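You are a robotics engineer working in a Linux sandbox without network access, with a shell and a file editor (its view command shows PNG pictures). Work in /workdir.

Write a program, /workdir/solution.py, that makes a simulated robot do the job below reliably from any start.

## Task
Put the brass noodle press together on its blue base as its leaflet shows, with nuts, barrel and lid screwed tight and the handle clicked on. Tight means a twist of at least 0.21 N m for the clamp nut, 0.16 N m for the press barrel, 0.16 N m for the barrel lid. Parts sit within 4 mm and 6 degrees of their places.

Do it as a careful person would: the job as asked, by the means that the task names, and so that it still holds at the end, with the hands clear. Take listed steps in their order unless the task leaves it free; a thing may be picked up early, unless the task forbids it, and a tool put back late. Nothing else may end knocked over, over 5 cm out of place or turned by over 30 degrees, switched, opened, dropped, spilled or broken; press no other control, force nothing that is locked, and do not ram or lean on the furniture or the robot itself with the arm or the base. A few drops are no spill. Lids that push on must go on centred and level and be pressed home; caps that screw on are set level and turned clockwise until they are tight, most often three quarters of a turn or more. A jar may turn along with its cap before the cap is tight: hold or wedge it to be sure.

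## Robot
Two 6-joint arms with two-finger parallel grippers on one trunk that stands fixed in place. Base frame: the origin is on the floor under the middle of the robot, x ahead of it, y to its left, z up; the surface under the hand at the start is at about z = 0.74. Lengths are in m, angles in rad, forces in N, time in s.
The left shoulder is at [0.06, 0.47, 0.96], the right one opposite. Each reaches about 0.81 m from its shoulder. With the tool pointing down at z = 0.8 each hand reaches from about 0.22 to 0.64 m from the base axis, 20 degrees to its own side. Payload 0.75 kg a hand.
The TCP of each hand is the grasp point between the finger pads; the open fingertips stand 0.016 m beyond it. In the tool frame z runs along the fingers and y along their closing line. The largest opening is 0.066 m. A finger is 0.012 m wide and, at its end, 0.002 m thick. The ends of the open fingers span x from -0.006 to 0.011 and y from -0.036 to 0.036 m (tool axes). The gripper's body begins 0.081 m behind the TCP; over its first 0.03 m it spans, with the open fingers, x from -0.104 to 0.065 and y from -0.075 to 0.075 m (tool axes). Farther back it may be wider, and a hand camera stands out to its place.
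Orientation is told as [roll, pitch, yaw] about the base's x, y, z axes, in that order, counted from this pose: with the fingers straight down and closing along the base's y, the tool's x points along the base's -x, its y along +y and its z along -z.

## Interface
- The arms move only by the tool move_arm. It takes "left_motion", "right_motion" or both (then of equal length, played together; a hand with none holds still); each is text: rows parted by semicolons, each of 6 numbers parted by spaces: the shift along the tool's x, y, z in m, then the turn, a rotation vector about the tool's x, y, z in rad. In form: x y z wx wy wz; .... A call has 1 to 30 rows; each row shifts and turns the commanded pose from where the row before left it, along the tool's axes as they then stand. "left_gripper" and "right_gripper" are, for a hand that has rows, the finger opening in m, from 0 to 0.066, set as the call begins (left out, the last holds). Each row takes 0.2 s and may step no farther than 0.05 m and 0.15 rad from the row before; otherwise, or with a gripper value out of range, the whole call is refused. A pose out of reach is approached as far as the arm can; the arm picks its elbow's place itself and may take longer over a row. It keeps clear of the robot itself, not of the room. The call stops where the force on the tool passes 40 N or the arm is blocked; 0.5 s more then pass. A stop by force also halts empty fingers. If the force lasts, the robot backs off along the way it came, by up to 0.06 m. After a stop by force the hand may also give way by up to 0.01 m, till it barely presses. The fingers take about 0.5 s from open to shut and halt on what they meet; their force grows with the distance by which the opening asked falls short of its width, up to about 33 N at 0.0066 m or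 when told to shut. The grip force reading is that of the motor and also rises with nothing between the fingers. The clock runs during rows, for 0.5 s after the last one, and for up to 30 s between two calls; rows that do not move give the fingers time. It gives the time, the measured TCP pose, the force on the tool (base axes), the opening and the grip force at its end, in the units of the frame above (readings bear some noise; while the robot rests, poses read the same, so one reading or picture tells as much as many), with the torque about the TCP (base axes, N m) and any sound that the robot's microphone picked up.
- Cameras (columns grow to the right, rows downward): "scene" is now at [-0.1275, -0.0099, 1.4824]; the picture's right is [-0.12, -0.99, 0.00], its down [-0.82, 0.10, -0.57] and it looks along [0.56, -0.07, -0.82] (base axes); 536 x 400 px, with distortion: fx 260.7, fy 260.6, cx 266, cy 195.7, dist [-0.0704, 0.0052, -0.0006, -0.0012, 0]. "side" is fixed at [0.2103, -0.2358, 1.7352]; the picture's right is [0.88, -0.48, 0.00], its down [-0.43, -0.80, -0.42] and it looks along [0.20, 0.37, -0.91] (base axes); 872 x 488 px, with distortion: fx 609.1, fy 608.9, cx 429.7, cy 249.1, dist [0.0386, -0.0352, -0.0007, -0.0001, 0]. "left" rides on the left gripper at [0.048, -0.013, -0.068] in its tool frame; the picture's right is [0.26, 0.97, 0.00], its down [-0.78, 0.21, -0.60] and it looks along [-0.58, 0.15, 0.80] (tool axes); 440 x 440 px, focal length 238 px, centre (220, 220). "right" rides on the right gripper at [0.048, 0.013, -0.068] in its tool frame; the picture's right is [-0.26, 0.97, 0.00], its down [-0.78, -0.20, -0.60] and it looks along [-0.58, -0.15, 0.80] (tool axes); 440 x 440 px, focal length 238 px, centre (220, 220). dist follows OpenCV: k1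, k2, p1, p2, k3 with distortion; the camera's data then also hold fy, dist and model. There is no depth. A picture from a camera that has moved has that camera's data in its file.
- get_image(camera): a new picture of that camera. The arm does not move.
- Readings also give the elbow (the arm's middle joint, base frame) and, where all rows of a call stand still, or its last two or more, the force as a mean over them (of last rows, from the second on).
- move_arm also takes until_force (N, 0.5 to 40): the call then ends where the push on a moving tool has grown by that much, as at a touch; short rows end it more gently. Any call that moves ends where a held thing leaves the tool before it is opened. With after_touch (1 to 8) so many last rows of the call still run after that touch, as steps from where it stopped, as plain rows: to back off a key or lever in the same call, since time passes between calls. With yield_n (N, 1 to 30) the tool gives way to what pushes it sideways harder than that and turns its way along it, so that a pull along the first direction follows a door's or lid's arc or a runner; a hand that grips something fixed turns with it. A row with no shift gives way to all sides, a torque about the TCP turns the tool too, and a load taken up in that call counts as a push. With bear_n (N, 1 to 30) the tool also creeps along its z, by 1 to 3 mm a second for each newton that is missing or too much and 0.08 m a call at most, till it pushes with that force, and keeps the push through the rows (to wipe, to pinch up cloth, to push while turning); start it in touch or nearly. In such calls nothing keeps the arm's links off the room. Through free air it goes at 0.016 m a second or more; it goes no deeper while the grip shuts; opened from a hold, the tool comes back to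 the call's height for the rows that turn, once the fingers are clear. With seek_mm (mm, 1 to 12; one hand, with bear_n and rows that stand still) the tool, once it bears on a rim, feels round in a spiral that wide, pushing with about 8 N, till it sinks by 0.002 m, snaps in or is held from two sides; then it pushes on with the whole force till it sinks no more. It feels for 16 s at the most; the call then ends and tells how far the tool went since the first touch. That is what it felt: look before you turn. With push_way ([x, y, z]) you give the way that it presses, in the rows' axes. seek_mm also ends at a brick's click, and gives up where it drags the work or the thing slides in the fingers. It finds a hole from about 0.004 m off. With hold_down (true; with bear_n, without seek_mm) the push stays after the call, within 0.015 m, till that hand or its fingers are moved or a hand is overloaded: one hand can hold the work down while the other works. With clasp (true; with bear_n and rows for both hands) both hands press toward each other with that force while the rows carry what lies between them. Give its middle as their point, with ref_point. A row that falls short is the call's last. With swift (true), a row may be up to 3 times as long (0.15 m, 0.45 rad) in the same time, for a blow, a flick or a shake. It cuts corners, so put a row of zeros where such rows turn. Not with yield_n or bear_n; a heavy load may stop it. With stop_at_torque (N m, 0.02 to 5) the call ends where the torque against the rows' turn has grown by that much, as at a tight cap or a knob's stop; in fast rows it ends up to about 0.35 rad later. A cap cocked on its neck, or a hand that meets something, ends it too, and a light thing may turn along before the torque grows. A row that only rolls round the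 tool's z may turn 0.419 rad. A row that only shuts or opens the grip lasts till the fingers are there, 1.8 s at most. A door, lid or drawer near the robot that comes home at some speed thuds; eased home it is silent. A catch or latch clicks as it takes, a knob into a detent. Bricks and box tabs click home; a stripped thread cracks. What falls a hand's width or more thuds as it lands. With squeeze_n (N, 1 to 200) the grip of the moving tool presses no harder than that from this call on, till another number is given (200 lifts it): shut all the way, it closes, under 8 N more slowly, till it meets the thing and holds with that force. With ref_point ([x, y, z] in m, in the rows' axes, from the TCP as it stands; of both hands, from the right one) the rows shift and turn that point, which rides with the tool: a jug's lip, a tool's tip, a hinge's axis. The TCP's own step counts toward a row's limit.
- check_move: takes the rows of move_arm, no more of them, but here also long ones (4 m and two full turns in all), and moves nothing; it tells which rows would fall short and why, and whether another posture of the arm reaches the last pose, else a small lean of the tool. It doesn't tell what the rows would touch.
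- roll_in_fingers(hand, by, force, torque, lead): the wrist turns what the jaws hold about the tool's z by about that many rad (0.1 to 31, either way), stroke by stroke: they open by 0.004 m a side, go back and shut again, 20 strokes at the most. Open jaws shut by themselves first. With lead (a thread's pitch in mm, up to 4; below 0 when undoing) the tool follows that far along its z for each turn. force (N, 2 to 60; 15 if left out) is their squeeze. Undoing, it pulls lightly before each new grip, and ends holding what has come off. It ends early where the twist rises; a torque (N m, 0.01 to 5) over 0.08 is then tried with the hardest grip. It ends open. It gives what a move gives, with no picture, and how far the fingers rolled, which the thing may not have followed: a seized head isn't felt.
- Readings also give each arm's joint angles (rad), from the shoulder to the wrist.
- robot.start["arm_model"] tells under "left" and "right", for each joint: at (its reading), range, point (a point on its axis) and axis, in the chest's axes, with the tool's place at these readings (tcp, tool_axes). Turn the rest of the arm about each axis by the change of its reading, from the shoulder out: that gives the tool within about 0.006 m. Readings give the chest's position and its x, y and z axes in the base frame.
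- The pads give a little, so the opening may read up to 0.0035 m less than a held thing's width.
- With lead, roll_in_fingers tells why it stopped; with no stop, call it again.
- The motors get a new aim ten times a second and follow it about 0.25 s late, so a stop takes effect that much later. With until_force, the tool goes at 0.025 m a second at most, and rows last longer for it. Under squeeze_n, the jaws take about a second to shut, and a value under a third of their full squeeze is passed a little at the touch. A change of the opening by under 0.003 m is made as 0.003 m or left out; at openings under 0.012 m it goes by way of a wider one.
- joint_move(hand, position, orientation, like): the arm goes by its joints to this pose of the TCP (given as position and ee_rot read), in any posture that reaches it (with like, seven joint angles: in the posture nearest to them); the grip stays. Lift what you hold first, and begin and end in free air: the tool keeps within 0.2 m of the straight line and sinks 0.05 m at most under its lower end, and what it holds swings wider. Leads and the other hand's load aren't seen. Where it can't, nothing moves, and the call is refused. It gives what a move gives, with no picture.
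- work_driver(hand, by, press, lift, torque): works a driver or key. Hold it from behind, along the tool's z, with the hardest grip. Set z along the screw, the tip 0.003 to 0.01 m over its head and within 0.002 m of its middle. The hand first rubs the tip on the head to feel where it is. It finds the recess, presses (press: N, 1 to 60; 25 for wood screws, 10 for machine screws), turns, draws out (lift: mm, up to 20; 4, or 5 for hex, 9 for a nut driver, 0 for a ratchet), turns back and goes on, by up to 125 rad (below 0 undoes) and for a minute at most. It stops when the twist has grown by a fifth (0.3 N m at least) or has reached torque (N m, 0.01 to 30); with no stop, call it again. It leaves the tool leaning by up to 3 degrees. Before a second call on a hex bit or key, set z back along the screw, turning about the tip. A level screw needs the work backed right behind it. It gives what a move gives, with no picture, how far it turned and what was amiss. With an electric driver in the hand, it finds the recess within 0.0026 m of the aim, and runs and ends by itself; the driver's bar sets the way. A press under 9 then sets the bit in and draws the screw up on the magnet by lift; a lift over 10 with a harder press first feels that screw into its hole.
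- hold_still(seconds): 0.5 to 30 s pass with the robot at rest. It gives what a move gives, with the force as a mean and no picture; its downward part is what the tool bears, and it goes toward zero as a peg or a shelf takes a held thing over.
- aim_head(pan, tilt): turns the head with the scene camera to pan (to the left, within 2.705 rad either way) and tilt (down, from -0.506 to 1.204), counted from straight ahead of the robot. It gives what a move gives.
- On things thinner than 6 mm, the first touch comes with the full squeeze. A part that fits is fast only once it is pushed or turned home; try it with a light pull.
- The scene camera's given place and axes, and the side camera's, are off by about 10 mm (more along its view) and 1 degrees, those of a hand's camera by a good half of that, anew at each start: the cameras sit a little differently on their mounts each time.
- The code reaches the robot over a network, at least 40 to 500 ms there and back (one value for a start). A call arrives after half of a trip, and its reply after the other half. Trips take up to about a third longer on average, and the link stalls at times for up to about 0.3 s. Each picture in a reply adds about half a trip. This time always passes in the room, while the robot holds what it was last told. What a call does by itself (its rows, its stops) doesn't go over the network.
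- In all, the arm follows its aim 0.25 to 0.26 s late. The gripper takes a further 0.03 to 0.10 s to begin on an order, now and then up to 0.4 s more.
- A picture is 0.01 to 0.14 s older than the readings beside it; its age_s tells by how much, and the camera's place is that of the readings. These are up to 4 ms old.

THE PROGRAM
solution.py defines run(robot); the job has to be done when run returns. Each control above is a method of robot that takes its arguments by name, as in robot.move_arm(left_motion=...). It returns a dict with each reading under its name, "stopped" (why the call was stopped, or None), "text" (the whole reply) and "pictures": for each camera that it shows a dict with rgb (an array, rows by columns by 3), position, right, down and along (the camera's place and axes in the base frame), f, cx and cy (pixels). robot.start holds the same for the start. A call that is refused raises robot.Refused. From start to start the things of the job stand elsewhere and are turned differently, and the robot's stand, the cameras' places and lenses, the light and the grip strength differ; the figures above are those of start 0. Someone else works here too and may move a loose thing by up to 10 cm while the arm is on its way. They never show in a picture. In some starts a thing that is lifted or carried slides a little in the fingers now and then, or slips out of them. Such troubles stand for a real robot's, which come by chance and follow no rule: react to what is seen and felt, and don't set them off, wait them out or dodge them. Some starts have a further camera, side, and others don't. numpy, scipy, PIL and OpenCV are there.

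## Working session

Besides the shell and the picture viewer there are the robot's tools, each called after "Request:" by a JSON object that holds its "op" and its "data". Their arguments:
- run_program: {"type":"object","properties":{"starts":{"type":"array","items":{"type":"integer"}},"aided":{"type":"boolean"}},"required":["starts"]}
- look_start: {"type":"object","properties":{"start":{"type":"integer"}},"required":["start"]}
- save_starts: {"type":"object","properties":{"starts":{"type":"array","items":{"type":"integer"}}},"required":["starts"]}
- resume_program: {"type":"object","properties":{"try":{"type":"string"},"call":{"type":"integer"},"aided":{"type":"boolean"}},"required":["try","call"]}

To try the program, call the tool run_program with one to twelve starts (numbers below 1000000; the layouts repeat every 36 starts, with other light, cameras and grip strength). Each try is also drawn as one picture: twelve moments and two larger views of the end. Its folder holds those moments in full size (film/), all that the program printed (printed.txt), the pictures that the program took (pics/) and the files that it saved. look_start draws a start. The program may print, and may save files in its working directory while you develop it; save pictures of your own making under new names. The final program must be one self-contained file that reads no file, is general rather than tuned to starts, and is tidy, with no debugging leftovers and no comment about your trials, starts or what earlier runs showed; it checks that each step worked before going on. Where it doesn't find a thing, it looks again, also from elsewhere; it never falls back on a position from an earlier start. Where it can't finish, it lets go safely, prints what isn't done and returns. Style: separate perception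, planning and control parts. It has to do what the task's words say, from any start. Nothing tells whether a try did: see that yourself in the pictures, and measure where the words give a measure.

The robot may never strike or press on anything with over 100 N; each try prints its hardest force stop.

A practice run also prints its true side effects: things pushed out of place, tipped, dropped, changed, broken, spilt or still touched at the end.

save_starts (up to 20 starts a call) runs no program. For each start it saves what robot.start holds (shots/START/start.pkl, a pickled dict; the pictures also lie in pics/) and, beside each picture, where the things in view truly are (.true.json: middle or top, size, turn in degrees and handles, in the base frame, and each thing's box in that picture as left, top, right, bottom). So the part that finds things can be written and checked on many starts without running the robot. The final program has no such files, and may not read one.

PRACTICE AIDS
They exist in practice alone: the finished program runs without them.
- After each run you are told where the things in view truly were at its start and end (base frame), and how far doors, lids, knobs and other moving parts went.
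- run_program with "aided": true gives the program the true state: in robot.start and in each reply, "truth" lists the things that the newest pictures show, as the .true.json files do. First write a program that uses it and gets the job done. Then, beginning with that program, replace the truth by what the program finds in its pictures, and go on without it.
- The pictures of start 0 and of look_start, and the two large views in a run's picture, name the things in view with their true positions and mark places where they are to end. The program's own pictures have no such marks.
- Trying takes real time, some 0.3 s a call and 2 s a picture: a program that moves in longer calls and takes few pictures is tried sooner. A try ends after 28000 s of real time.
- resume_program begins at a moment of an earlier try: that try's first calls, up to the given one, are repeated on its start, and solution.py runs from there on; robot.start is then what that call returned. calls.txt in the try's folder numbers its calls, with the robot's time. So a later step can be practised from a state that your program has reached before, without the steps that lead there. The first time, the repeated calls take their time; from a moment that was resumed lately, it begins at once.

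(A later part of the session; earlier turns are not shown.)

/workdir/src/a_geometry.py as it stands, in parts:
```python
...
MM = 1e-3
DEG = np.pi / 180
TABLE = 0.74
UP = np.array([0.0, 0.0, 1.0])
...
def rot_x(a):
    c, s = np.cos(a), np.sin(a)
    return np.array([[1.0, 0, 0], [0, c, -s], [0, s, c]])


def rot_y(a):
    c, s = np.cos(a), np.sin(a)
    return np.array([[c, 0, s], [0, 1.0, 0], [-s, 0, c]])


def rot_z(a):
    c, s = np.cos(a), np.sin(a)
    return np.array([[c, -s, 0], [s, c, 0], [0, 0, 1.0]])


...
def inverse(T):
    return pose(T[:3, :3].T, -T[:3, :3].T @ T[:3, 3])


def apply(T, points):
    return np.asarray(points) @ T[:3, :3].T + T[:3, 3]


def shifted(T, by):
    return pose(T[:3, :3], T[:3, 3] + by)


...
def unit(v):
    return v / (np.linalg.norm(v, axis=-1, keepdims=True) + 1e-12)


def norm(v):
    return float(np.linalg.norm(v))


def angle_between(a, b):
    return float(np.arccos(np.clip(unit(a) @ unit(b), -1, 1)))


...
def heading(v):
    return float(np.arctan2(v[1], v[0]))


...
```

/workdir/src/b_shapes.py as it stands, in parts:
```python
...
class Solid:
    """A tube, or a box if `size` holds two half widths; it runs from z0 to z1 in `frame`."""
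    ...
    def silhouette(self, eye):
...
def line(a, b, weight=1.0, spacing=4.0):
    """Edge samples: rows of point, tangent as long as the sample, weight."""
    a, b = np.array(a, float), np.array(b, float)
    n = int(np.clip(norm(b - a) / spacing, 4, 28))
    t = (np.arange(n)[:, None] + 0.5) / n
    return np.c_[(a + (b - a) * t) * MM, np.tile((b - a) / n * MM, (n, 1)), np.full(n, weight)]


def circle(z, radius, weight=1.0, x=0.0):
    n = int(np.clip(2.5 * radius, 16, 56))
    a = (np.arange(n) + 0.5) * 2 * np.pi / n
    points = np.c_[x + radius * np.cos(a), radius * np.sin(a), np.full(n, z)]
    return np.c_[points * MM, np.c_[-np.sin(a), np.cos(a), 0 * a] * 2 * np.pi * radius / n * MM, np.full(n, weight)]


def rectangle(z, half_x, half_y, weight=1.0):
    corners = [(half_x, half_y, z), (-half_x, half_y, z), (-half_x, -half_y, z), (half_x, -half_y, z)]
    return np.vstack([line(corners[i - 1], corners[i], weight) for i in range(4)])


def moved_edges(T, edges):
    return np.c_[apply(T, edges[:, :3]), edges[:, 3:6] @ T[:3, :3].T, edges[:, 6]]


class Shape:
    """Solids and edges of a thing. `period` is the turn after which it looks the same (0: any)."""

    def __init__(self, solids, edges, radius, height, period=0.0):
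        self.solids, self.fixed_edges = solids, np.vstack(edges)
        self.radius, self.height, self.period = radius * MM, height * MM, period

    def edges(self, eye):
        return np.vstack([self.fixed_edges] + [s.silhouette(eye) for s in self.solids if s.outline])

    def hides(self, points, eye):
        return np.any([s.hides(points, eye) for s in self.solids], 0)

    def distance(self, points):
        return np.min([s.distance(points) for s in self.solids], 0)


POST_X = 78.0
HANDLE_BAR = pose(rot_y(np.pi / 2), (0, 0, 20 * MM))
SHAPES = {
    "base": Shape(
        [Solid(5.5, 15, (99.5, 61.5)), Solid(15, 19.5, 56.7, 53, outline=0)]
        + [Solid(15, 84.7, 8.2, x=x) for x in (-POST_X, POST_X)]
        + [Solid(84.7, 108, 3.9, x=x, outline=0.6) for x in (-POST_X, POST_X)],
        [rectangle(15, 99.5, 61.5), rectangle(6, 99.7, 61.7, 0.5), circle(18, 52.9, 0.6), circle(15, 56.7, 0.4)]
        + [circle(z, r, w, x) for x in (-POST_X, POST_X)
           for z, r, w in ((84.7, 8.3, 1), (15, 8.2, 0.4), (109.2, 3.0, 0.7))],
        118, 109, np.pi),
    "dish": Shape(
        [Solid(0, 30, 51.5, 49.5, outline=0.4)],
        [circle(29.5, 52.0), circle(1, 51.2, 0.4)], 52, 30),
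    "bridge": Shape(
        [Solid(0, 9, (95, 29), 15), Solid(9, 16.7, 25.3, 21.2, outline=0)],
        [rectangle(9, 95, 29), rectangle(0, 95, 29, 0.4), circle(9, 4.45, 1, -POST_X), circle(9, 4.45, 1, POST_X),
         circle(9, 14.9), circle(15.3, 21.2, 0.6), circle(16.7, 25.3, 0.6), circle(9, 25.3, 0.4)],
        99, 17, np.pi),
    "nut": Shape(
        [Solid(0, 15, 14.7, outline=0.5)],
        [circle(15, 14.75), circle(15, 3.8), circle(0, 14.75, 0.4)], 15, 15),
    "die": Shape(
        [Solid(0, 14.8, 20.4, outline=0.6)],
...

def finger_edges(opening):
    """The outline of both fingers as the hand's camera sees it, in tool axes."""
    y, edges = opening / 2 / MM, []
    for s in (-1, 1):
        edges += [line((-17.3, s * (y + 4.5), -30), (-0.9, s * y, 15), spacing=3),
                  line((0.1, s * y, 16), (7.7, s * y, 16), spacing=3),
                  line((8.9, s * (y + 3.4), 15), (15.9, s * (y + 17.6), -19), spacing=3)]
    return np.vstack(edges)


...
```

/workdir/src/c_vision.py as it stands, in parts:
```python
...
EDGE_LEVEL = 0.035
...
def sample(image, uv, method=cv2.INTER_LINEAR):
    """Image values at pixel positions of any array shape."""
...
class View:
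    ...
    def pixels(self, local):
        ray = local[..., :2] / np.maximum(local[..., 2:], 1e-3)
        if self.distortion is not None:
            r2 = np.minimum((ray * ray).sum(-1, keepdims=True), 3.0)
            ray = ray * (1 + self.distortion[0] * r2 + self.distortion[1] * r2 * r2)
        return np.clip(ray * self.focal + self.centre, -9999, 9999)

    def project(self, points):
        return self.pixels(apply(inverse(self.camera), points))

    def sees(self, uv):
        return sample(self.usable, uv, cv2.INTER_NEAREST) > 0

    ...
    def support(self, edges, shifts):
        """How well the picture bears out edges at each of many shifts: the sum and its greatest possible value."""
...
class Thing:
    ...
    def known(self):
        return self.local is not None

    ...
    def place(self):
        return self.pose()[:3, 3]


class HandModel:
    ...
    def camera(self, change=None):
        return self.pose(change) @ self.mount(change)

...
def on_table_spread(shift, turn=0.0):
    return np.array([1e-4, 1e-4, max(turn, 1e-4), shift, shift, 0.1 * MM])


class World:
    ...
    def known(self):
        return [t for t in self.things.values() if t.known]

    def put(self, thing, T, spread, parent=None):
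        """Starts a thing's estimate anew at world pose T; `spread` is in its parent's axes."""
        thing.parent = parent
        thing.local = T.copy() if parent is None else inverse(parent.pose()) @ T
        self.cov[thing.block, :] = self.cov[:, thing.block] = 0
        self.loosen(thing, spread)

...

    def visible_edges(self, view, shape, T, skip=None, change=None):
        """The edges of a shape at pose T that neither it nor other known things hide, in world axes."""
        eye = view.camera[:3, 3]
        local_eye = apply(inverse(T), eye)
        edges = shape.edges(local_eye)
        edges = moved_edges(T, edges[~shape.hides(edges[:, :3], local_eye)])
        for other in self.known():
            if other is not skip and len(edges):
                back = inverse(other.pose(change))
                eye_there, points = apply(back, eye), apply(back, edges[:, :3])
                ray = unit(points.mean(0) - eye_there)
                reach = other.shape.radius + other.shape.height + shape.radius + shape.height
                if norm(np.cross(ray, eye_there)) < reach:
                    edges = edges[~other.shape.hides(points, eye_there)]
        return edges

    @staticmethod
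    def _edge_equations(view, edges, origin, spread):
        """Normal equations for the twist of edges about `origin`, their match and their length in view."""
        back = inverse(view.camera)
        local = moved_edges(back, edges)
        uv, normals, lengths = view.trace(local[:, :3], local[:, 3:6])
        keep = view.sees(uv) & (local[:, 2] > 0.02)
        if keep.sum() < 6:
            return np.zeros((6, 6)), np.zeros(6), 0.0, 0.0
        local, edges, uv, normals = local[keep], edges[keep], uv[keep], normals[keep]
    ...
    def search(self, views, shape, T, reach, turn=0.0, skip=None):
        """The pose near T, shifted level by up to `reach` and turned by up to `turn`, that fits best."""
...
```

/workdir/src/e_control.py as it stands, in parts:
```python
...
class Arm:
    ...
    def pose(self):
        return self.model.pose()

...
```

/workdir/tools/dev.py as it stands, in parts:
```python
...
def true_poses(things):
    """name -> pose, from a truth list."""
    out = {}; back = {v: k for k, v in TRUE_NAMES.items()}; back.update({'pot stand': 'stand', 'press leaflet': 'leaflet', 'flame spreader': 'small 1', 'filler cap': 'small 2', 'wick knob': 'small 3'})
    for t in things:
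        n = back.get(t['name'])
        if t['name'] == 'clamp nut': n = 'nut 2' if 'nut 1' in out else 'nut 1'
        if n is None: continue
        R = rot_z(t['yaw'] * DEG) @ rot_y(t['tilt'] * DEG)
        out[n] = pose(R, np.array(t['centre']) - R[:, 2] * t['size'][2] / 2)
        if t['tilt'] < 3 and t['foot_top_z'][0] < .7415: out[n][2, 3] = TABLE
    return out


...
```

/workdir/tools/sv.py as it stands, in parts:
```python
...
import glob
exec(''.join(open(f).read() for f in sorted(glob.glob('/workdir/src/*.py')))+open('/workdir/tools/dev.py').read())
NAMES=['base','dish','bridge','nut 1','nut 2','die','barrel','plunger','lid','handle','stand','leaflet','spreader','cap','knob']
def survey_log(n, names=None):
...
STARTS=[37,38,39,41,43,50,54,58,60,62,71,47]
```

View /workdir/v/m.png

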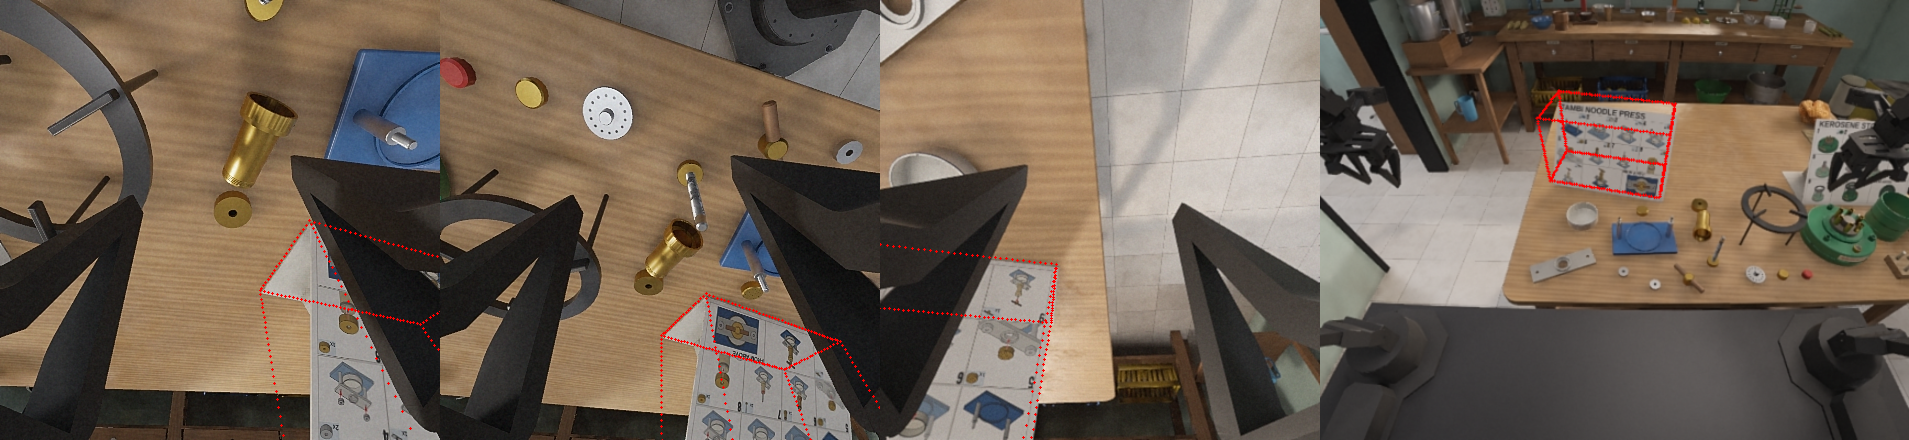

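```bash
cd /workdir && python3 - <<'EOF'
import re
s=open('src/b_shapes.py').read()
a=s.index('class Shape:'); b=s.index('def finger_edges')
new='''class Shape:
    """Solids, edges and a patch of known tint. `period` is the turn after which it looks the same (0: any)."""

    def __init__(self, solids, edges, tint, patches, radius, height, period=0.0):
        self.solids, self.fixed_edges = solids, np.vstack(edges)
        self.tint, self.patch = tint, np.vstack(patches)[:, :3]
        self.radius, self.height, self.period = radius * MM, height * MM, period

    def edges(self, eye):
        return np.vstack([self.fixed_edges] + [s.silhouette(eye) for s in self.solids if s.outline])

    def hides(self, points, eye):
        return np.any([s.hides(points, eye) for s in self.solids], 0)

    def distance(self, points):
        return np.min([s.distance(points) for s in self.solids], 0)


POST_X = 78.0
HANDLE_BAR = pose(rot_y(np.pi / 2), (0, 0, 20 * MM))
LEAFLET_FACE = pose(rot_x(63.5 * DEG), (0, 37 * MM, 133 * MM)) @ pose(p=(0, -0.0, 0))
SHAPES = {
    "base": Shape(
        [Solid(5.5, 15, (99.5, 61.5)), Solid(15, 19.5, 56.7, 53, outline=0)]
        + [Solid(15, 84.7, 8.2, x=x) for x in (-POST_X, POST_X)]
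        + [Solid(84.7, 108, 3.9, x=x, outline=0.6) for x in (-POST_X, POST_X)],
        [rectangle(15, 99.5, 61.5), rectangle(6, 99.7, 61.7, 0.5), circle(18, 52.9, 0.6), circle(15, 56.7, 0.4)]
        + [circle(z, r, w, x) for x in (-POST_X, POST_X)
           for z, r, w in ((84.7, 8.3, 1), (15, 8.2, 0.4), (109.2, 3.0, 0.7))],
        "blue", [rectangle(15, 91, 53)], 118, 109, np.pi),
    "dish": Shape(
        [Solid(0, 30, 51.5, 49.5, outline=0.4)],
        [circle(29.5, 52.0), circle(1, 51.2, 0.4)],
        "grey", [circle(3, 25), circle(16, 49)], 52, 30),
    "bridge": Shape(
        [Solid(0, 9, (95, 29), 15), Solid(9, 16.7, 25.3, 21.2, outline=0)],
        [rectangle(9, 95, 29), rectangle(0, 95, 29, 0.4), circle(9, 4.45, 1, -POST_X), circle(9, 4.45, 1, POST_X),
         circle(9, 14.9), circle(15.3, 21.2, 0.6), circle(16.7, 25.3, 0.6), circle(9, 25.3, 0.4)],
        "grey", [rectangle(9, 66, 22)], 99, 17, np.pi),
    "nut": Shape(
        [Solid(0, 15, 14.7, outline=0.5)],
        [circle(15, 14.75), circle(15, 3.8), circle(0, 14.75, 0.4)],
        "grey", [circle(15, 9.5)], 15, 15),
    "die": Shape(
        [Solid(0, 14.8, 20.4, outline=0.6)],
        [circle(16, 18.9, 0.7), circle(14.8, 20.4), circle(1, 20.3, 0.5)],
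        "brass", [circle(16, 8), circle(16, 15)], 20.5, 16),
    "barrel": Shape(
        [Solid(0, 18.6, 29.7, 26, outline=0.7), Solid(10, 18.6, 29.7, 18.2, outline=0), Solid(18.6, 94.5, 22.2, 18.2)],
        [circle(0, 29.7, 0.6), circle(18.6, 29.8), circle(18.6, 22.2, 0.6), circle(94.5, 22.2), circle(94, 18.2)],
        "brass", [circle(18.7, 26), circle(40, 22.3), circle(70, 22.3)], 30, 95),
    "plunger": Shape(
        [Solid(0, 13.5, 17.2, outline=0.6), Solid(13.5, 125.5, 5.4)],
        [circle(13.5, 17.0), circle(1, 17.2, 0.5), circle(126, 4.5, 0.7)],
        "brass", [circle(13.5, 11.5), circle(7, 17.3)], 17.5, 126),
    "lid": Shape(
        [Solid(0, 19, 27.8, 6, outline=0.5)],
        [circle(19, 27.9), circle(19, 6.0), circle(0, 27.9, 0.5)],
        "brass", [circle(19, 13), circle(19, 23)], 28, 19),
    "handle": Shape(
        [Solid(0, 25.2, 14, outline=0.6), Solid(-55, 55, 7.5, frame=HANDLE_BAR)],
        [circle(28, 11.0), circle(25.2, 14.0, 0.7), circle(0, 13.9, 0.4)]
        + [moved_edges(HANDLE_BAR, circle(z, 7.0, 0.6)) for z in (-55, 55)],
        "brass", [circle(28, 6)], 55, 28, np.pi),
    "leaflet": Shape(
        [Solid(-70, 0, (210, 148), frame=LEAFLET_FACE)],
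        [moved_edges(LEAFLET_FACE, rectangle(0, 210, 148))],
        "grey", [moved_edges(LEAFLET_FACE, line((-190, -138, 0), (190, -138, 0)))], 270, 265, 2 * np.pi),
    "stand": Shape(
        [Solid(122, 130.5, 97, 76, outline=0)], [circle(130.5, 97), circle(130.5, 76)],
        "grey", [circle(130.5, 87)], 97, 143),
    "spreader": Shape(
        [Solid(0, 12, 28, outline=0), Solid(12, 29, 6)], [circle(12, 28), circle(29, 6, 0.6)],
        "grey", [circle(12, 14)], 29, 29),
    "cap": Shape([Solid(0, 16, 14.5, outline=0.5)], [circle(16.5, 13.3), circle(0, 14.7, 0.4)], "brass", [circle(16, 7)], 15, 16),
    "knob": Shape([Solid(0, 18, 13.3, outline=0.5)], [circle(18.5, 13), circle(0, 13.3, 0.4)], "red", [circle(18, 7)], 14, 18),
}
SHAPES["stand"].bulk = [Solid(0, 143, 97)]


'''
new=new.replace('''LEAFLET_FACE = pose(rot_x(63.5 * DEG), (0, 37 * MM, 133 * MM)) @ pose(p=(0, -0.0, 0))''','''LEAFLET_FACE = pose(rot_x(63.5 * DEG), (0, -28 * MM, 134.5 * MM))''')
new=new.replace('''SHAPES["stand"].bulk = [Solid(0, 143, 97)]\n''','')
new=new.replace('''    def __init__(self, solids, edges, tint, patches, radius, height, period=0.0):
        self.solids, self.fixed_edges = solids, np.vstack(edges)''','''    def __init__(self, solids, edges, tint, patches, radius, height, period=0.0, bulk=None):
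        self.solids, self.bulk, self.fixed_edges = solids, bulk or solids, np.vstack(edges)''')
new=new.replace("for s in self.solids], 0)\n\n\nPOST","for s in self.bulk], 0)\n\n\nPOST")
new=new.replace('''"grey", [circle(130.5, 87)], 97, 143),''','''"grey", [circle(130.5, 87)], 97, 143, bulk=[Solid(0, 143, 97)]),''')
open('src/b_shapes.py','w').write(s[:a]+new+s[b:])
d=open('tools/dev.py').read()
d=d.replace("'flame spreader': 'small 1', 'filler cap': 'small 2', 'wick knob': 'small 3'","'flame spreader': 'spreader', 'filler cap': 'cap', 'wick knob': 'knob'")
open('tools/dev.py','w').write(d)
EOF
cat > v/s5.py <<'EOF'
exec(open('/workdir/tools/sv.py').read())
ys=np.arange(-20,80,2.); A=np.zeros((2,len(ys)))
for n in (37,39,41,47,58,62):
    W,views,P,scene=survey_log(n)
    for v in views:
        for i,y in enumerate(ys):
            e=np.vstack([line((s*210,-94,2),(s*210,y,265)) for s in (-1,1)])
            f,p=v.support(moved_edges(P['leaflet'],e),np.zeros((1,3))); A[:,i]+=f[0],p[0]
print(dict(zip(ys,(A[0]/A[1]).round(2))))
EOF
python3 v/s5.py | sed 's/np.float64//g'
```

```text
{(-20.0): (0.38), (-18.0): (0.39), (-16.0): (0.39), (-14.0): (0.4), (-12.0): (0.4), (-10.0): (0.41), (-8.0): (0.42), (-6.0): (0.42), (-4.0): (0.43), (-2.0): (0.44), (0.0): (0.45), (2.0): (0.46), (4.0): (0.46), (6.0): (0.47), (8.0): (0.48), (10.0): (0.49), (12.0): (0.5), (14.0): (0.51), (16.0): (0.52), (18.0): (0.54), (20.0): (0.55), (22.0): (0.56), (24.0): (0.58), (26.0): (0.59), (28.0): (0.61), (30.0): (0.63), (32.0): (0.64), (34.0): (0.66), (36.0): (0.68), (38.0): (0.7), (40.0): (0.71), (42.0): (0.73), (44.0): (0.74), (46.0): (0.75), (48.0): (0.75), (50.0): (0.75), (52.0): (0.75), (54.0): (0.75), (56.0): (0.74), (58.0): (0.73), (60.0): (0.72), (62.0): (0.7), (64.0): (0.69), (66.0): (0.67),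 (68.0): (0.65), (70.0): (0.63), (72.0): (0.61), (74.0): (0.59), (76.0): (0.58), (78.0): (0.56)}
```

```bash
cd /workdir && sed -i 's/^LEAFLET_FACE = .*/LEAFLET_FACE = pose(rot_x(61 * DEG), (0, -21 * MM, 133.5 * MM))/; s/(210, 148)/(210, 150)/; s/rectangle(0, 210, 148)/rectangle(0, 210, 150)/' src/b_shapes.py && cat > src/c_w_find.py <<'EOF'


# ======================================================================================
# Perception: finding things whose place is not known
# ======================================================================================

LYING = {"barrel": pose(rot_y(96 * DEG), (0, 0, 31.6 * MM)), "plunger": pose(rot_y(96 * DEG), (0, 0, 18.5 * MM))}
LEAST_SCORE = 0.4


def has_tint(rgb, tint):
    red, green, blue = np.moveaxis(np.log(rgb.astype(float) + 6), -1, 0)
    warm, yellow = red - green, green - blue
    return {"grey": (np.abs(warm) < 0.12) & (np.abs(yellow) < 0.15),
            "brass": (yellow > 0.11) & (yellow > 1.85 * warm),
            "blue": (warm < -0.06) & (yellow < -0.05),
            "red": (warm > 0.3) & (yellow < 0.2)}[tint]


def blue_plate(view):
    """The pose of the patch of blue on the table that is as large as the press's base, or None."""
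    step = 3 * MM
    grid = np.stack(np.meshgrid(np.arange(0.15, 0.85, step), np.arange(-0.55, 0.55, step), [TABLE + 0.015]), -1)[:, :, 0]
    uv = view.project(grid)
    blue = (has_tint(sample(view.rgb, uv), "blue") & view.sees(uv)).astype(np.uint8)
    blue = cv2.morphologyEx(cv2.morphologyEx(blue, cv2.MORPH_CLOSE, np.ones((5, 5))), cv2.MORPH_OPEN, np.ones((3, 3)))
    count, labels, stats, _ = cv2.connectedComponentsWithStats(blue)
    misfit = np.abs(np.log(stats[1:, cv2.CC_STAT_AREA] * step ** 2 / (0.2 * 0.123)))
    if count < 2 or misfit.min() > 0.6:
        return None
    (x, y), (a, b), angle = cv2.minAreaRect((grid[labels == 1 + misfit.argmin()][:, :2] / MM).astype(np.float32))
    return pose(rot_z((angle + (90 if a < b else 0)) * DEG), (x * MM, y * MM, TABLE))


class Sweep:
    """The level edges that several views show, laid onto a grid over the table."""
    STEP = 2 * MM

    def __init__(self, views, low, high):
        self.views, self.levels = views, {}
        axes = [np.arange(a, b, self.STEP) for a, b in zip(low, high)]
        self.grid = np.stack(np.meshgrid(*axes, [TABLE], indexing="ij"), -1)[:, :, 0].astype(np.float32)

    def level(self, height):
        """Per cell at this height, edge strength as a complex number whose angle is twice the edge's."""
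        if height not in self.levels:
            total, weights = np.zeros(self.grid.shape[:2], np.complex64), np.full(self.grid.shape[:2], 0.5)
            for view in self.views:
                uv = view.project(self.grid + UP * height)
                near = view.sees(uv) & (np.linalg.norm(self.grid - view.camera[:3, 3], axis=-1) < 0.55)
                (ux, vx), (uy, vy) = (np.gradient(uv, axis=i)[near].T for i in (0, 1))
                a, b, c = sample(view.soft_tensor, uv[near]).T
                xx, yy = a * ux * ux + b * ux * vx + c * vx * vx, a * uy * uy + b * uy * vy + c * vy * vy
                xy = 2 * a * ux * uy + b * (ux * vy + uy * vx) + 2 * c * vx * vy
                weight = np.minimum(np.abs(ux * vy - uy * vx), 5)
                total[near] += weight * (yy - xx - 1j * xy) / (xx + yy + 1e-12) * (a + c) / (a + c + EDGE_LEVEL ** 2)
                weights[near] += weight
            self.levels[height] = total / weights
        return self.levels[height]

    def scores(self, shape, T):
        """For each cell, how well the level edges of a shape at T, shifted there, are borne out."""
        eye = apply(inverse(T), apply(T, (0, 0, shape.height / 2)) + 0.5 * UP)
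        edges = shape.edges(eye)
        edges = moved_edges(T, edges[~shape.hides(edges[:, :3], eye)])
        edges = edges[np.abs(unit(edges[:, 3:6])[:, 2]) < 0.4]
        tangents = edges[:, 3] + 1j * edges[:, 4]
        shares = edges[:, 6] * np.abs(tangents)
        cells = np.round(edges[:, :2] / self.STEP).astype(int)
        half = np.abs(cells).max()
        heights = np.round(edges[:, 2] / (3 * MM)).astype(int)
        score = 0
        for height in np.unique(heights):
            kernel, here = np.zeros((2 * half + 1, 2 * half + 1), complex), heights == height
            np.add.at(kernel, tuple((cells[here] + half).T), (shares * np.exp(2j * np.angle(tangents)))[here])
            level = self.level(height * 3 * MM)
            for part in (np.real, np.imag):
                score = score + cv2.filter2D(np.float32(part(level)), -1, np.float32(part(kernel)),
                                             borderType=cv2.BORDER_CONSTANT)
        return score / shares.sum()

    def candidates(self, shape, rest, yaws, count):
        """The likeliest poses of a shape that rests on the table as given, turned by any of `yaws`."""
        poses = [pose(rot_z(yaw)) @ rest for yaw in yaws]
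        best, which = np.full(self.grid.shape[:2], -1.0), np.zeros(self.grid.shape[:2], int)
        for i, T in enumerate(poses):
            score = self.scores(shape, T)
            which[score > best] = i
            best = np.maximum(best, score)
        peaks = np.argwhere((best == cv2.dilate(best, np.ones((13, 13)))) & (best > 0.12))
        peaks = peaks[np.argsort(-best[tuple(peaks.T)])[:count]]
        return [shifted(poses[which[i, j]], self.grid[i, j]) for i, j in peaks]


def resting_ways(kind):
    """The ways in which a thing may rest on the table: its pose there and the turns to try."""
    shape = SHAPES[kind]
    if kind == "leaflet":
        return [(np.eye(4), np.arange(-120, -59, 1.5) * DEG)]
    ways = [(np.eye(4), np.arange(0, shape.period, 4 * MM / shape.radius) if shape.period else [0.0])]
    if kind in LYING:
        ways.append((LYING[kind], np.arange(0, 360, 4) * DEG))
    return ways


class Finder:
    def __init__(self, world):
        self.world = world

    def tint_share(self, views, shape, T, skip=None):
        """The share of a shape's patch that has the tint it should have."""
        right, seen = 0.0, 1e-6
        for view in views:
            eye = apply(inverse(T), view.camera[:3, 3])
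            points = apply(T, shape.patch[~shape.hides(shape.patch, eye)])
            points = points[~self.world.hidden(view, points, skip)]
            uv = view.project(points)
            uv, weight = uv[view.sees(uv)], 1 / norm(eye) ** 2
            right += weight * has_tint(sample(view.rgb, uv), shape.tint).sum()
            seen += weight * len(uv)
        return right / seen

    def is_free(self, shape, T, skip=None):
        """Whether a shape at T is clear of all known things."""
        def pierces(a, A, b, B):
            points = apply(inverse(B) @ A, np.vstack([a.fixed_edges[:, :3], a.patch]))
            return np.min([s.distance(points) for s in b.solids]) < -0.9 * MM
        return not any(pierces(shape, T, t.shape, t.pose()) or pierces(t.shape, t.pose(), shape, T)
                       for t in self.world.known() if t is not skip and not isinstance(t.parent, HandModel))

    @staticmethod
    def best_views(views, shape, T, count=6):
        def worth(view):
            local = apply(inverse(view.camera) @ T, shape.fixed_edges[:, :3])
            return (view.sees(view.pixels(local)) / (local * local).sum(1)).mean()
        return [v for v in sorted(views, key=worth, reverse=True)[:count] if worth(v) > 0]

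    def rate(self, views, kind, T, reach=5 * MM, skip=None):
        """Refines a candidate; returns its score, from edges and tint, and its pose."""
        shape = SHAPES[kind]
        views = self.best_views(views, shape, T)
        if not views or self.tint_share(views, shape, T, skip) < 0.2:
            return 0.0, T
        turn = 0.0 if T[2, 2] > 0.7 and not shape.period else 5 * MM / max(shape.radius, shape.height)
        score, T = self.world.search(views, shape, T, 0.03 if kind == "leaflet" else reach, turn, skip)
        return score * min(1.0, self.tint_share(views, shape, T, skip) / 0.7), T

    def find(self, things, views, low, high):
        """Gives places to those of the things that the views show within a box of the table."""
        sweep, offers = Sweep(views, low, high), []
        for kind in {t.kind for t in things}:
            for rest, yaws in resting_ways(kind):
                for T in sweep.candidates(SHAPES[kind], rest, yaws, 4 if len(yaws) > 1 else 12):
                    if self.is_free(SHAPES[kind], T):
                        offers.append((*self.rate(views, kind, T), kind))
        self.offers = offers
        for score, T, kind in sorted(offers, key=lambda offer: -offer[0]):
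            thing = next((t for t in things if t.kind == kind and not t.known), None)
            if thing and score > LEAST_SCORE and self.is_free(thing.shape, T):
                self.world.put(thing, T, on_table_spread(2.5 * MM, 2 * DEG))
                thing.score = score
EOF
python3 - <<'EOF'
s=open('/workdir/src/c_vision.py').read()
a=s.index('    def visible_edges'); b=s.index('    @staticmethod\n    def _edge_equations')
new='''    def hidden(self, view, points, skip=None, change=None):
        """Which points lie behind known things."""
        hidden = np.zeros(len(points), bool)
        for other in self.known():
            if other is not skip and len(points):
                back = inverse(other.pose(change))
                eye, there = apply(back, view.camera[:3, 3]), apply(back, points)
                off_ray = np.linalg.norm(np.cross(unit(there - eye), eye), axis=1)
                if off_ray.min() < np.hypot(other.shape.radius, other.shape.height):
                    hidden |= other.shape.hides(there, eye)
        return hidden

    def visible_edges(self, view, shape, T, skip=None, change=None):
        """The edges of a shape at pose T that neither it nor other known things hide, in world axes."""
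        eye = apply(inverse(T), view.camera[:3, 3])
        edges = shape.edges(eye)
        edges = moved_edges(T, edges[~shape.hides(edges[:, :3], eye)])
        return edges[~self.hidden(view, edges[:, :3], skip, change)]

'''
open('/workdir/src/c_vision.py','w').write(s[:a]+new+s[b:])
EOF
cat > v/s6.py <<'EOF'
exec(open('/workdir/tools/sv.py').read())
import sys,time
for n in [int(a) for a in sys.argv[1:]] or STARTS:
    W,views,P,scene=survey_log(n,NAMES); F=Finder(W); t0=time.time(); b=W['base'].place[:2]
    F.find([t for t in W.things.values() if not t.known],views,b-(.35,.65),b+(.45,.42))
    def err(kind,T):
        es=[norm(apply(T,(0,0,SHAPES[kind].height/2))-apply(Q,(0,0,SHAPES[kind].height/2)))+ .05*angle_between(T[:3,2],Q[:3,2]) for k,Q in P.items() if k.split()[0]==kind]
        return min(es)/MM if es else -1
    print(n,'%.0fs'%(time.time()-t0),' '.join('%s %.2f/%.0f'%(t.name[:3],t.score,err(t.kind,t.pose())) if t.known else t.name[:3]+' --' for t in list(W.things.values())[1:]))
    print('     false:',' '.join('%s %.2f%s'%(k,s,'*' if F.is_free(SHAPES[k],T) else '') for s,T,k in sorted(F.offers,key=lambda o:-o[0]) if err(k,T)>12 and s>.3))
EOF
python3 v/s6.py 37 38 39 41 43 50 > v/o1 & python3 v/s6.py 54 58 60 62 71 47 > v/o2; wait; cat v/o1 v/o2
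```

```text
37 51s dis 0.76/2 bri 0.75/1 nut 0.80/0 nut 0.73/2 die 0.79/1 bar 0.57/4 plu 0.69/1 lid 0.71/1 han 0.53/1 sta 0.69/1 lea 0.77/1 spr 0.70/1 cap 0.63/1 kno 0.67/2
     false: cap 0.46 die 0.44 cap 0.40 cap 0.40 die 0.39 dish 0.39 dish 0.36 bridge 0.36 spreader 0.35 bridge 0.34 dish 0.32 plunger 0.32 stand 0.31*
38 52s dis 0.82/3 bri 0.77/2 nut 0.82/2 nut 0.79/2 die 0.69/1 bar 0.74/3 plu 0.73/1 lid 0.78/1 han 0.62/2 sta 0.72/3 lea -- spr 0.75/3 cap 0.69/4 kno 0.70/2
     false: cap 0.59 die 0.49 cap 0.43 die 0.43 dish 0.41* cap 0.41 barrel 0.40 nut 0.39* die 0.39* lid 0.39 bridge 0.38 dish 0.37* bridge 0.34* lid 0.33 spreader 0.32 die 0.32
39 53s dis 0.80/3 bri 0.75/2 nut 0.79/1 nut 0.78/1 die 0.73/2 bar 0.65/3 plu 0.77/1 lid 0.74/2 han 0.65/0 sta 0.74/3 lea -- spr 0.72/2 cap 0.63/4 kno 0.68/5
     false: cap 0.51 die 0.47 die 0.44 cap 0.44 dish 0.44* die 0.43 dish 0.41* lid 0.38 die 0.37 stand 0.35* bridge 0.35 bridge 0.35 stand 0.34* spreader 0.32
41 53s dis 0.82/1 bri 0.78/1 nut 0.80/1 nut 0.74/0 die 0.70/2 bar 0.75/2 plu 0.64/3 lid 0.77/1 han 0.58/2 sta 0.72/3 lea -- spr 0.72/3 cap 0.61/1 kno 0.63/1
     false: cap 0.50 nut 0.48* die 0.48 dish 0.40* cap 0.39 bridge 0.38 die 0.38 dish 0.37* dish 0.36* bridge 0.36 dish 0.36* stand 0.36* die 0.35 lid 0.32 spreader 0.32 dish 0.31*
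43 52s dis 0.79/1 bri 0.75/2 nut 0.74/0 nut 0.50/3 die 0.78/1 bar 0.68/1 plu 0.69/1 lid 0.72/0 han 0.53/1 sta 0.66/3 lea -- spr 0.67/2 cap 0.55/2 kno --
     false: stand 0.51* die 0.45 lid 0.44* cap 0.43 cap 0.42 die 0.42 cap 0.40 dish 0.37* bridge 0.37 die 0.36* cap 0.36* bridge 0.34 dish 0.33* dish 0.33* spreader 0.32 stand 0.32* spreader 0.32 plunger 0.31
50 51s dis 0.82/1 bri 0.77/1 nut 0.80/1 nut 0.74/1 die 0.77/1 bar 0.71/2 plu 0.74/0 lid 0.69/1 han 0.64/0 sta 0.70/1 lea -- spr 0.73/0 cap 0.68/1 kno 0.71/2
     false: cap 0.55 die 0.47 cap 0.44 cap 0.43 die 0.42 nut 0.42* cap 0.42 spreader 0.39* die 0.38* barrel 0.38 bridge 0.36 dish 0.36* spreader 0.34 bridge 0.34
54 51s dis 0.76/2 bri 0.73/2 nut 0.77/1 nut 0.70/2 die 0.74/0 bar 0.65/3 plu 0.70/1 lid 0.80/1 han 0.53/2 sta 0.70/1 lea -- spr 0.71/1 cap 0.64/2 kno 0.60/1
     false: cap 0.46 nut 0.42* die 0.41 die 0.40 dish 0.38* dish 0.38* cap 0.38 bridge 0.37 die 0.36 bridge 0.34 cap 0.34 spreader 0.33 lid 0.32 spreader 0.32 nut 0.32* die 0.32 plunger 0.32
58 53s dis 0.82/2 bri 0.78/2 nut 0.79/1 nut 0.69/1 die 0.82/1 bar 0.57/2 plu 0.71/1 lid 0.77/2 han 0.62/2 sta 0.71/3 lea -- spr 0.76/2 cap 0.71/1 kno 0.67/2
     false: cap 0.58 cap 0.47 die 0.45 nut 0.42* cap 0.42 die 0.42 bridge 0.40 nut 0.38* die 0.38 plunger 0.38 die 0.36* spreader 0.36* dish 0.33* dish 0.33* spreader 0.33
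60 53s dis 0.73/0 bri 0.74/3 nut 0.75/2 nut 0.54/3 die 0.43/2 bar 0.51/3 plu 0.66/1 lid 0.67/1 han 0.45/2 sta 0.63/6 lea -- spr 0.52/1 cap 0.52/3 kno --
     false: stand 0.56* stand 0.55* die 0.45 nut 0.41* dish 0.39* dish 0.38* spreader 0.37* die 0.35 bridge 0.35 die 0.35* cap 0.34 spreader 0.34 bridge 0.34 nut 0.32 cap 0.31
62 55s dis 0.83/0 bri 0.76/1 nut 0.79/1 nut 0.77/0 die 0.72/1 bar 0.64/3 plu 0.74/1 lid 0.68/3 han 0.67/1 sta 0.69/2 lea -- spr 0.74/3 cap 0.64/3 kno 0.67/3
     false: cap 0.62 nut 0.51* die 0.45 cap 0.45* die 0.44 nut 0.41* cap 0.40 dish 0.39* cap 0.37 bridge 0.36 dish 0.35* die 0.35 bridge 0.34 barrel 0.32* barrel 0.32
71 53s dis 0.80/1 bri 0.78/2 nut 0.78/3 nut 0.65/2 die 0.77/2 bar 0.67/3 plu 0.71/2 lid 0.74/3 han 0.57/3 sta 0.66/4 lea -- spr 0.69/3 cap 0.60/4 kno 0.65/4
     false: lid 0.48 cap 0.47 die 0.45 nut 0.44* cap 0.43 die 0.42 die 0.39* cap 0.38* dish 0.38* dish 0.38* plunger 0.37 stand 0.37* barrel 0.36 dish 0.36* spreader 0.36 bridge 0.35 dish 0.35* bridge 0.34
47 51s dis 0.80/1 bri 0.75/1 nut 0.77/1 nut 0.77/1 die 0.63/1 bar 0.66/0 plu 0.72/2 lid 0.65/1 han 0.61/1 sta 0.74/1 lea -- spr 0.70/0 cap 0.67/1 kno 0.71/0
     false: cap 0.61 handle 0.59* die 0.43 lid 0.40* lid 0.40* die 0.39* die 0.37 bridge 0.36* barrel 0.32 die 0.32* dish 0.32* bridge 0.31
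```

```bash
cd /workdir && cat > v/s7.py <<'EOF'
exec(open('/workdir/tools/sv.py').read())
import sys,time,cProfile,pstats
ims=[]
for n in (47,62,60,43):
    W,views,P,scene=survey_log(n,NAMES); F=Finder(W); t0=time.time(); b=W['base'].place[:2]
    pr=cProfile.Profile(); pr.enable()
    F.find([t for t in W.things.values() if not t.known],views,b-(.35,.65),b+(.45,.42)); pr.disable()
    if n==47: pstats.Stats(pr).sort_stats('cumtime').print_stats(14)
    def err(kind,T):
        es=[norm(apply(T,(0,0,SHAPES[kind].height/2))-apply(Q,(0,0,SHAPES[kind].height/2)))+ .05*angle_between(T[:3,2],Q[:3,2]) for k,Q in P.items() if k.split()[0]==kind]
        return min(es)/MM if es else -1
    L=[(s,T,k) for s,T,k in sorted(F.offers,key=lambda o:-o[0]) if err(k,T)>12 and s>.3 and F.is_free(SHAPES[k],T)][:3]+[(W[k].score,W[k].pose(),W[k].kind) for k in ('die','handle','nut 2')]
    row=[]
    for s,T,k in L:
        v=F.best_views(views,SHAPES[k],T)[0]; im=v.rgb[...,::-1].copy(); uv=v.project(W.visible_edges(v,SHAPES[k],T,W[k] if k in W.things and err(k,T)<12 else W['nut 2'])[:,:3])
        for u in uv: cv2.circle(im,tuple(u.round().astype(int)),0,(0,0,255),-1)
        c=np.clip(v.project(T[:3,3]),70,370).astype(int); im=cv2.resize(im[c[1]-70:c[1]+70,c[0]-70:c[0]+70],None,fx=1.5,fy=1.5); cv2.putText(im,'%s %.2f'%(k,s),(3,15),0,.5,(255,0,0),1); row.append(im)
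    ims.append(np.hstack(row+[0*row[0]]*(6-len(row))))
    print([ (round(s,2),T[:2,3].round(3),round(heading(T[:3,0])/DEG)) for s,T,k in F.offers if k=='leaflet'],P.get('leaflet',np.eye(4))[:2,3])
cv2.imwrite('v/m.png',np.vstack(ims))
EOF
python3 v/s7.py | cut -c1-170
```

```text
         1121611 function calls (1121579 primitive calls) in 49.560 seconds

   Ordered by: cumulative time
   List reduced from 469 to 14 due to restriction <14>

   ncalls  tottime  percall  cumtime  percall filename:lineno(function)
        1    0.001    0.001   49.560   49.560 <string>:893(find)
       15    0.192    0.013   48.117    3.208 <string>:827(candidates)
      353    1.444    0.004   47.891    0.136 <string>:806(scores)
     3984   37.823    0.009   37.823    0.009 {filter2D}
     1992    2.321    0.001    8.136    0.004 <string>:789(level)
     1488    0.005    0.000    2.375    0.002 <string>:434(project)
     5841    1.561    0.000    1.669    0.000 <string>:427(pixels)
    56003    1.552    0.000    1.552    0.000 {method 'reduce' of 'numpy.ufunc' objects}
      122    0.001    0.000    1.371    0.011 <string>:883(rate)
     1188    0.652    0.001    1.274    0.001 <string>:796(<genexpr>)
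    28393    0.908    0.000    0.915    0.000 <string>:54(apply)
       65    0.007    0.000    0.701    0.011 <string>:726(search)
     6854    0.076    0.000    0.690    0.000 <string>:389(sample)


[(0.0, array([ 0.285, -0.135]), -90), (0.0, array([ 0.285, -0.165]), -90), (0.0, array([ 0.285, -0.075]), -90), (np.float64(0.07), array([0.285, 0.022]), -90)] [0.693 0.2
[(np.float64(0.12), array([ 0.386, -0.304]), -90), (0.0, array([ 0.386, -0.146]), -90), (np.float64(0.08), array([ 0.386, -0.233]), -89), (np.float64(0.1), array([ 0.386,
[(np.float64(0.16), array([ 0.384, -0.029]), -90), (np.float64(0.2), array([ 0.384, -0.12 ]), -90), (np.float64(0.19), array([0.384, 0.001]), -90), (np.float64(0.11), arr
[(0.0, array([ 0.435, -0.166]), -90), (0.0, array([ 0.435, -0.136]), -90), (0.0, array([ 0.435, -0.152]), -90), (0.0, array([ 0.435, -0.106]), -90)] [ 0.867 -0.016]
```

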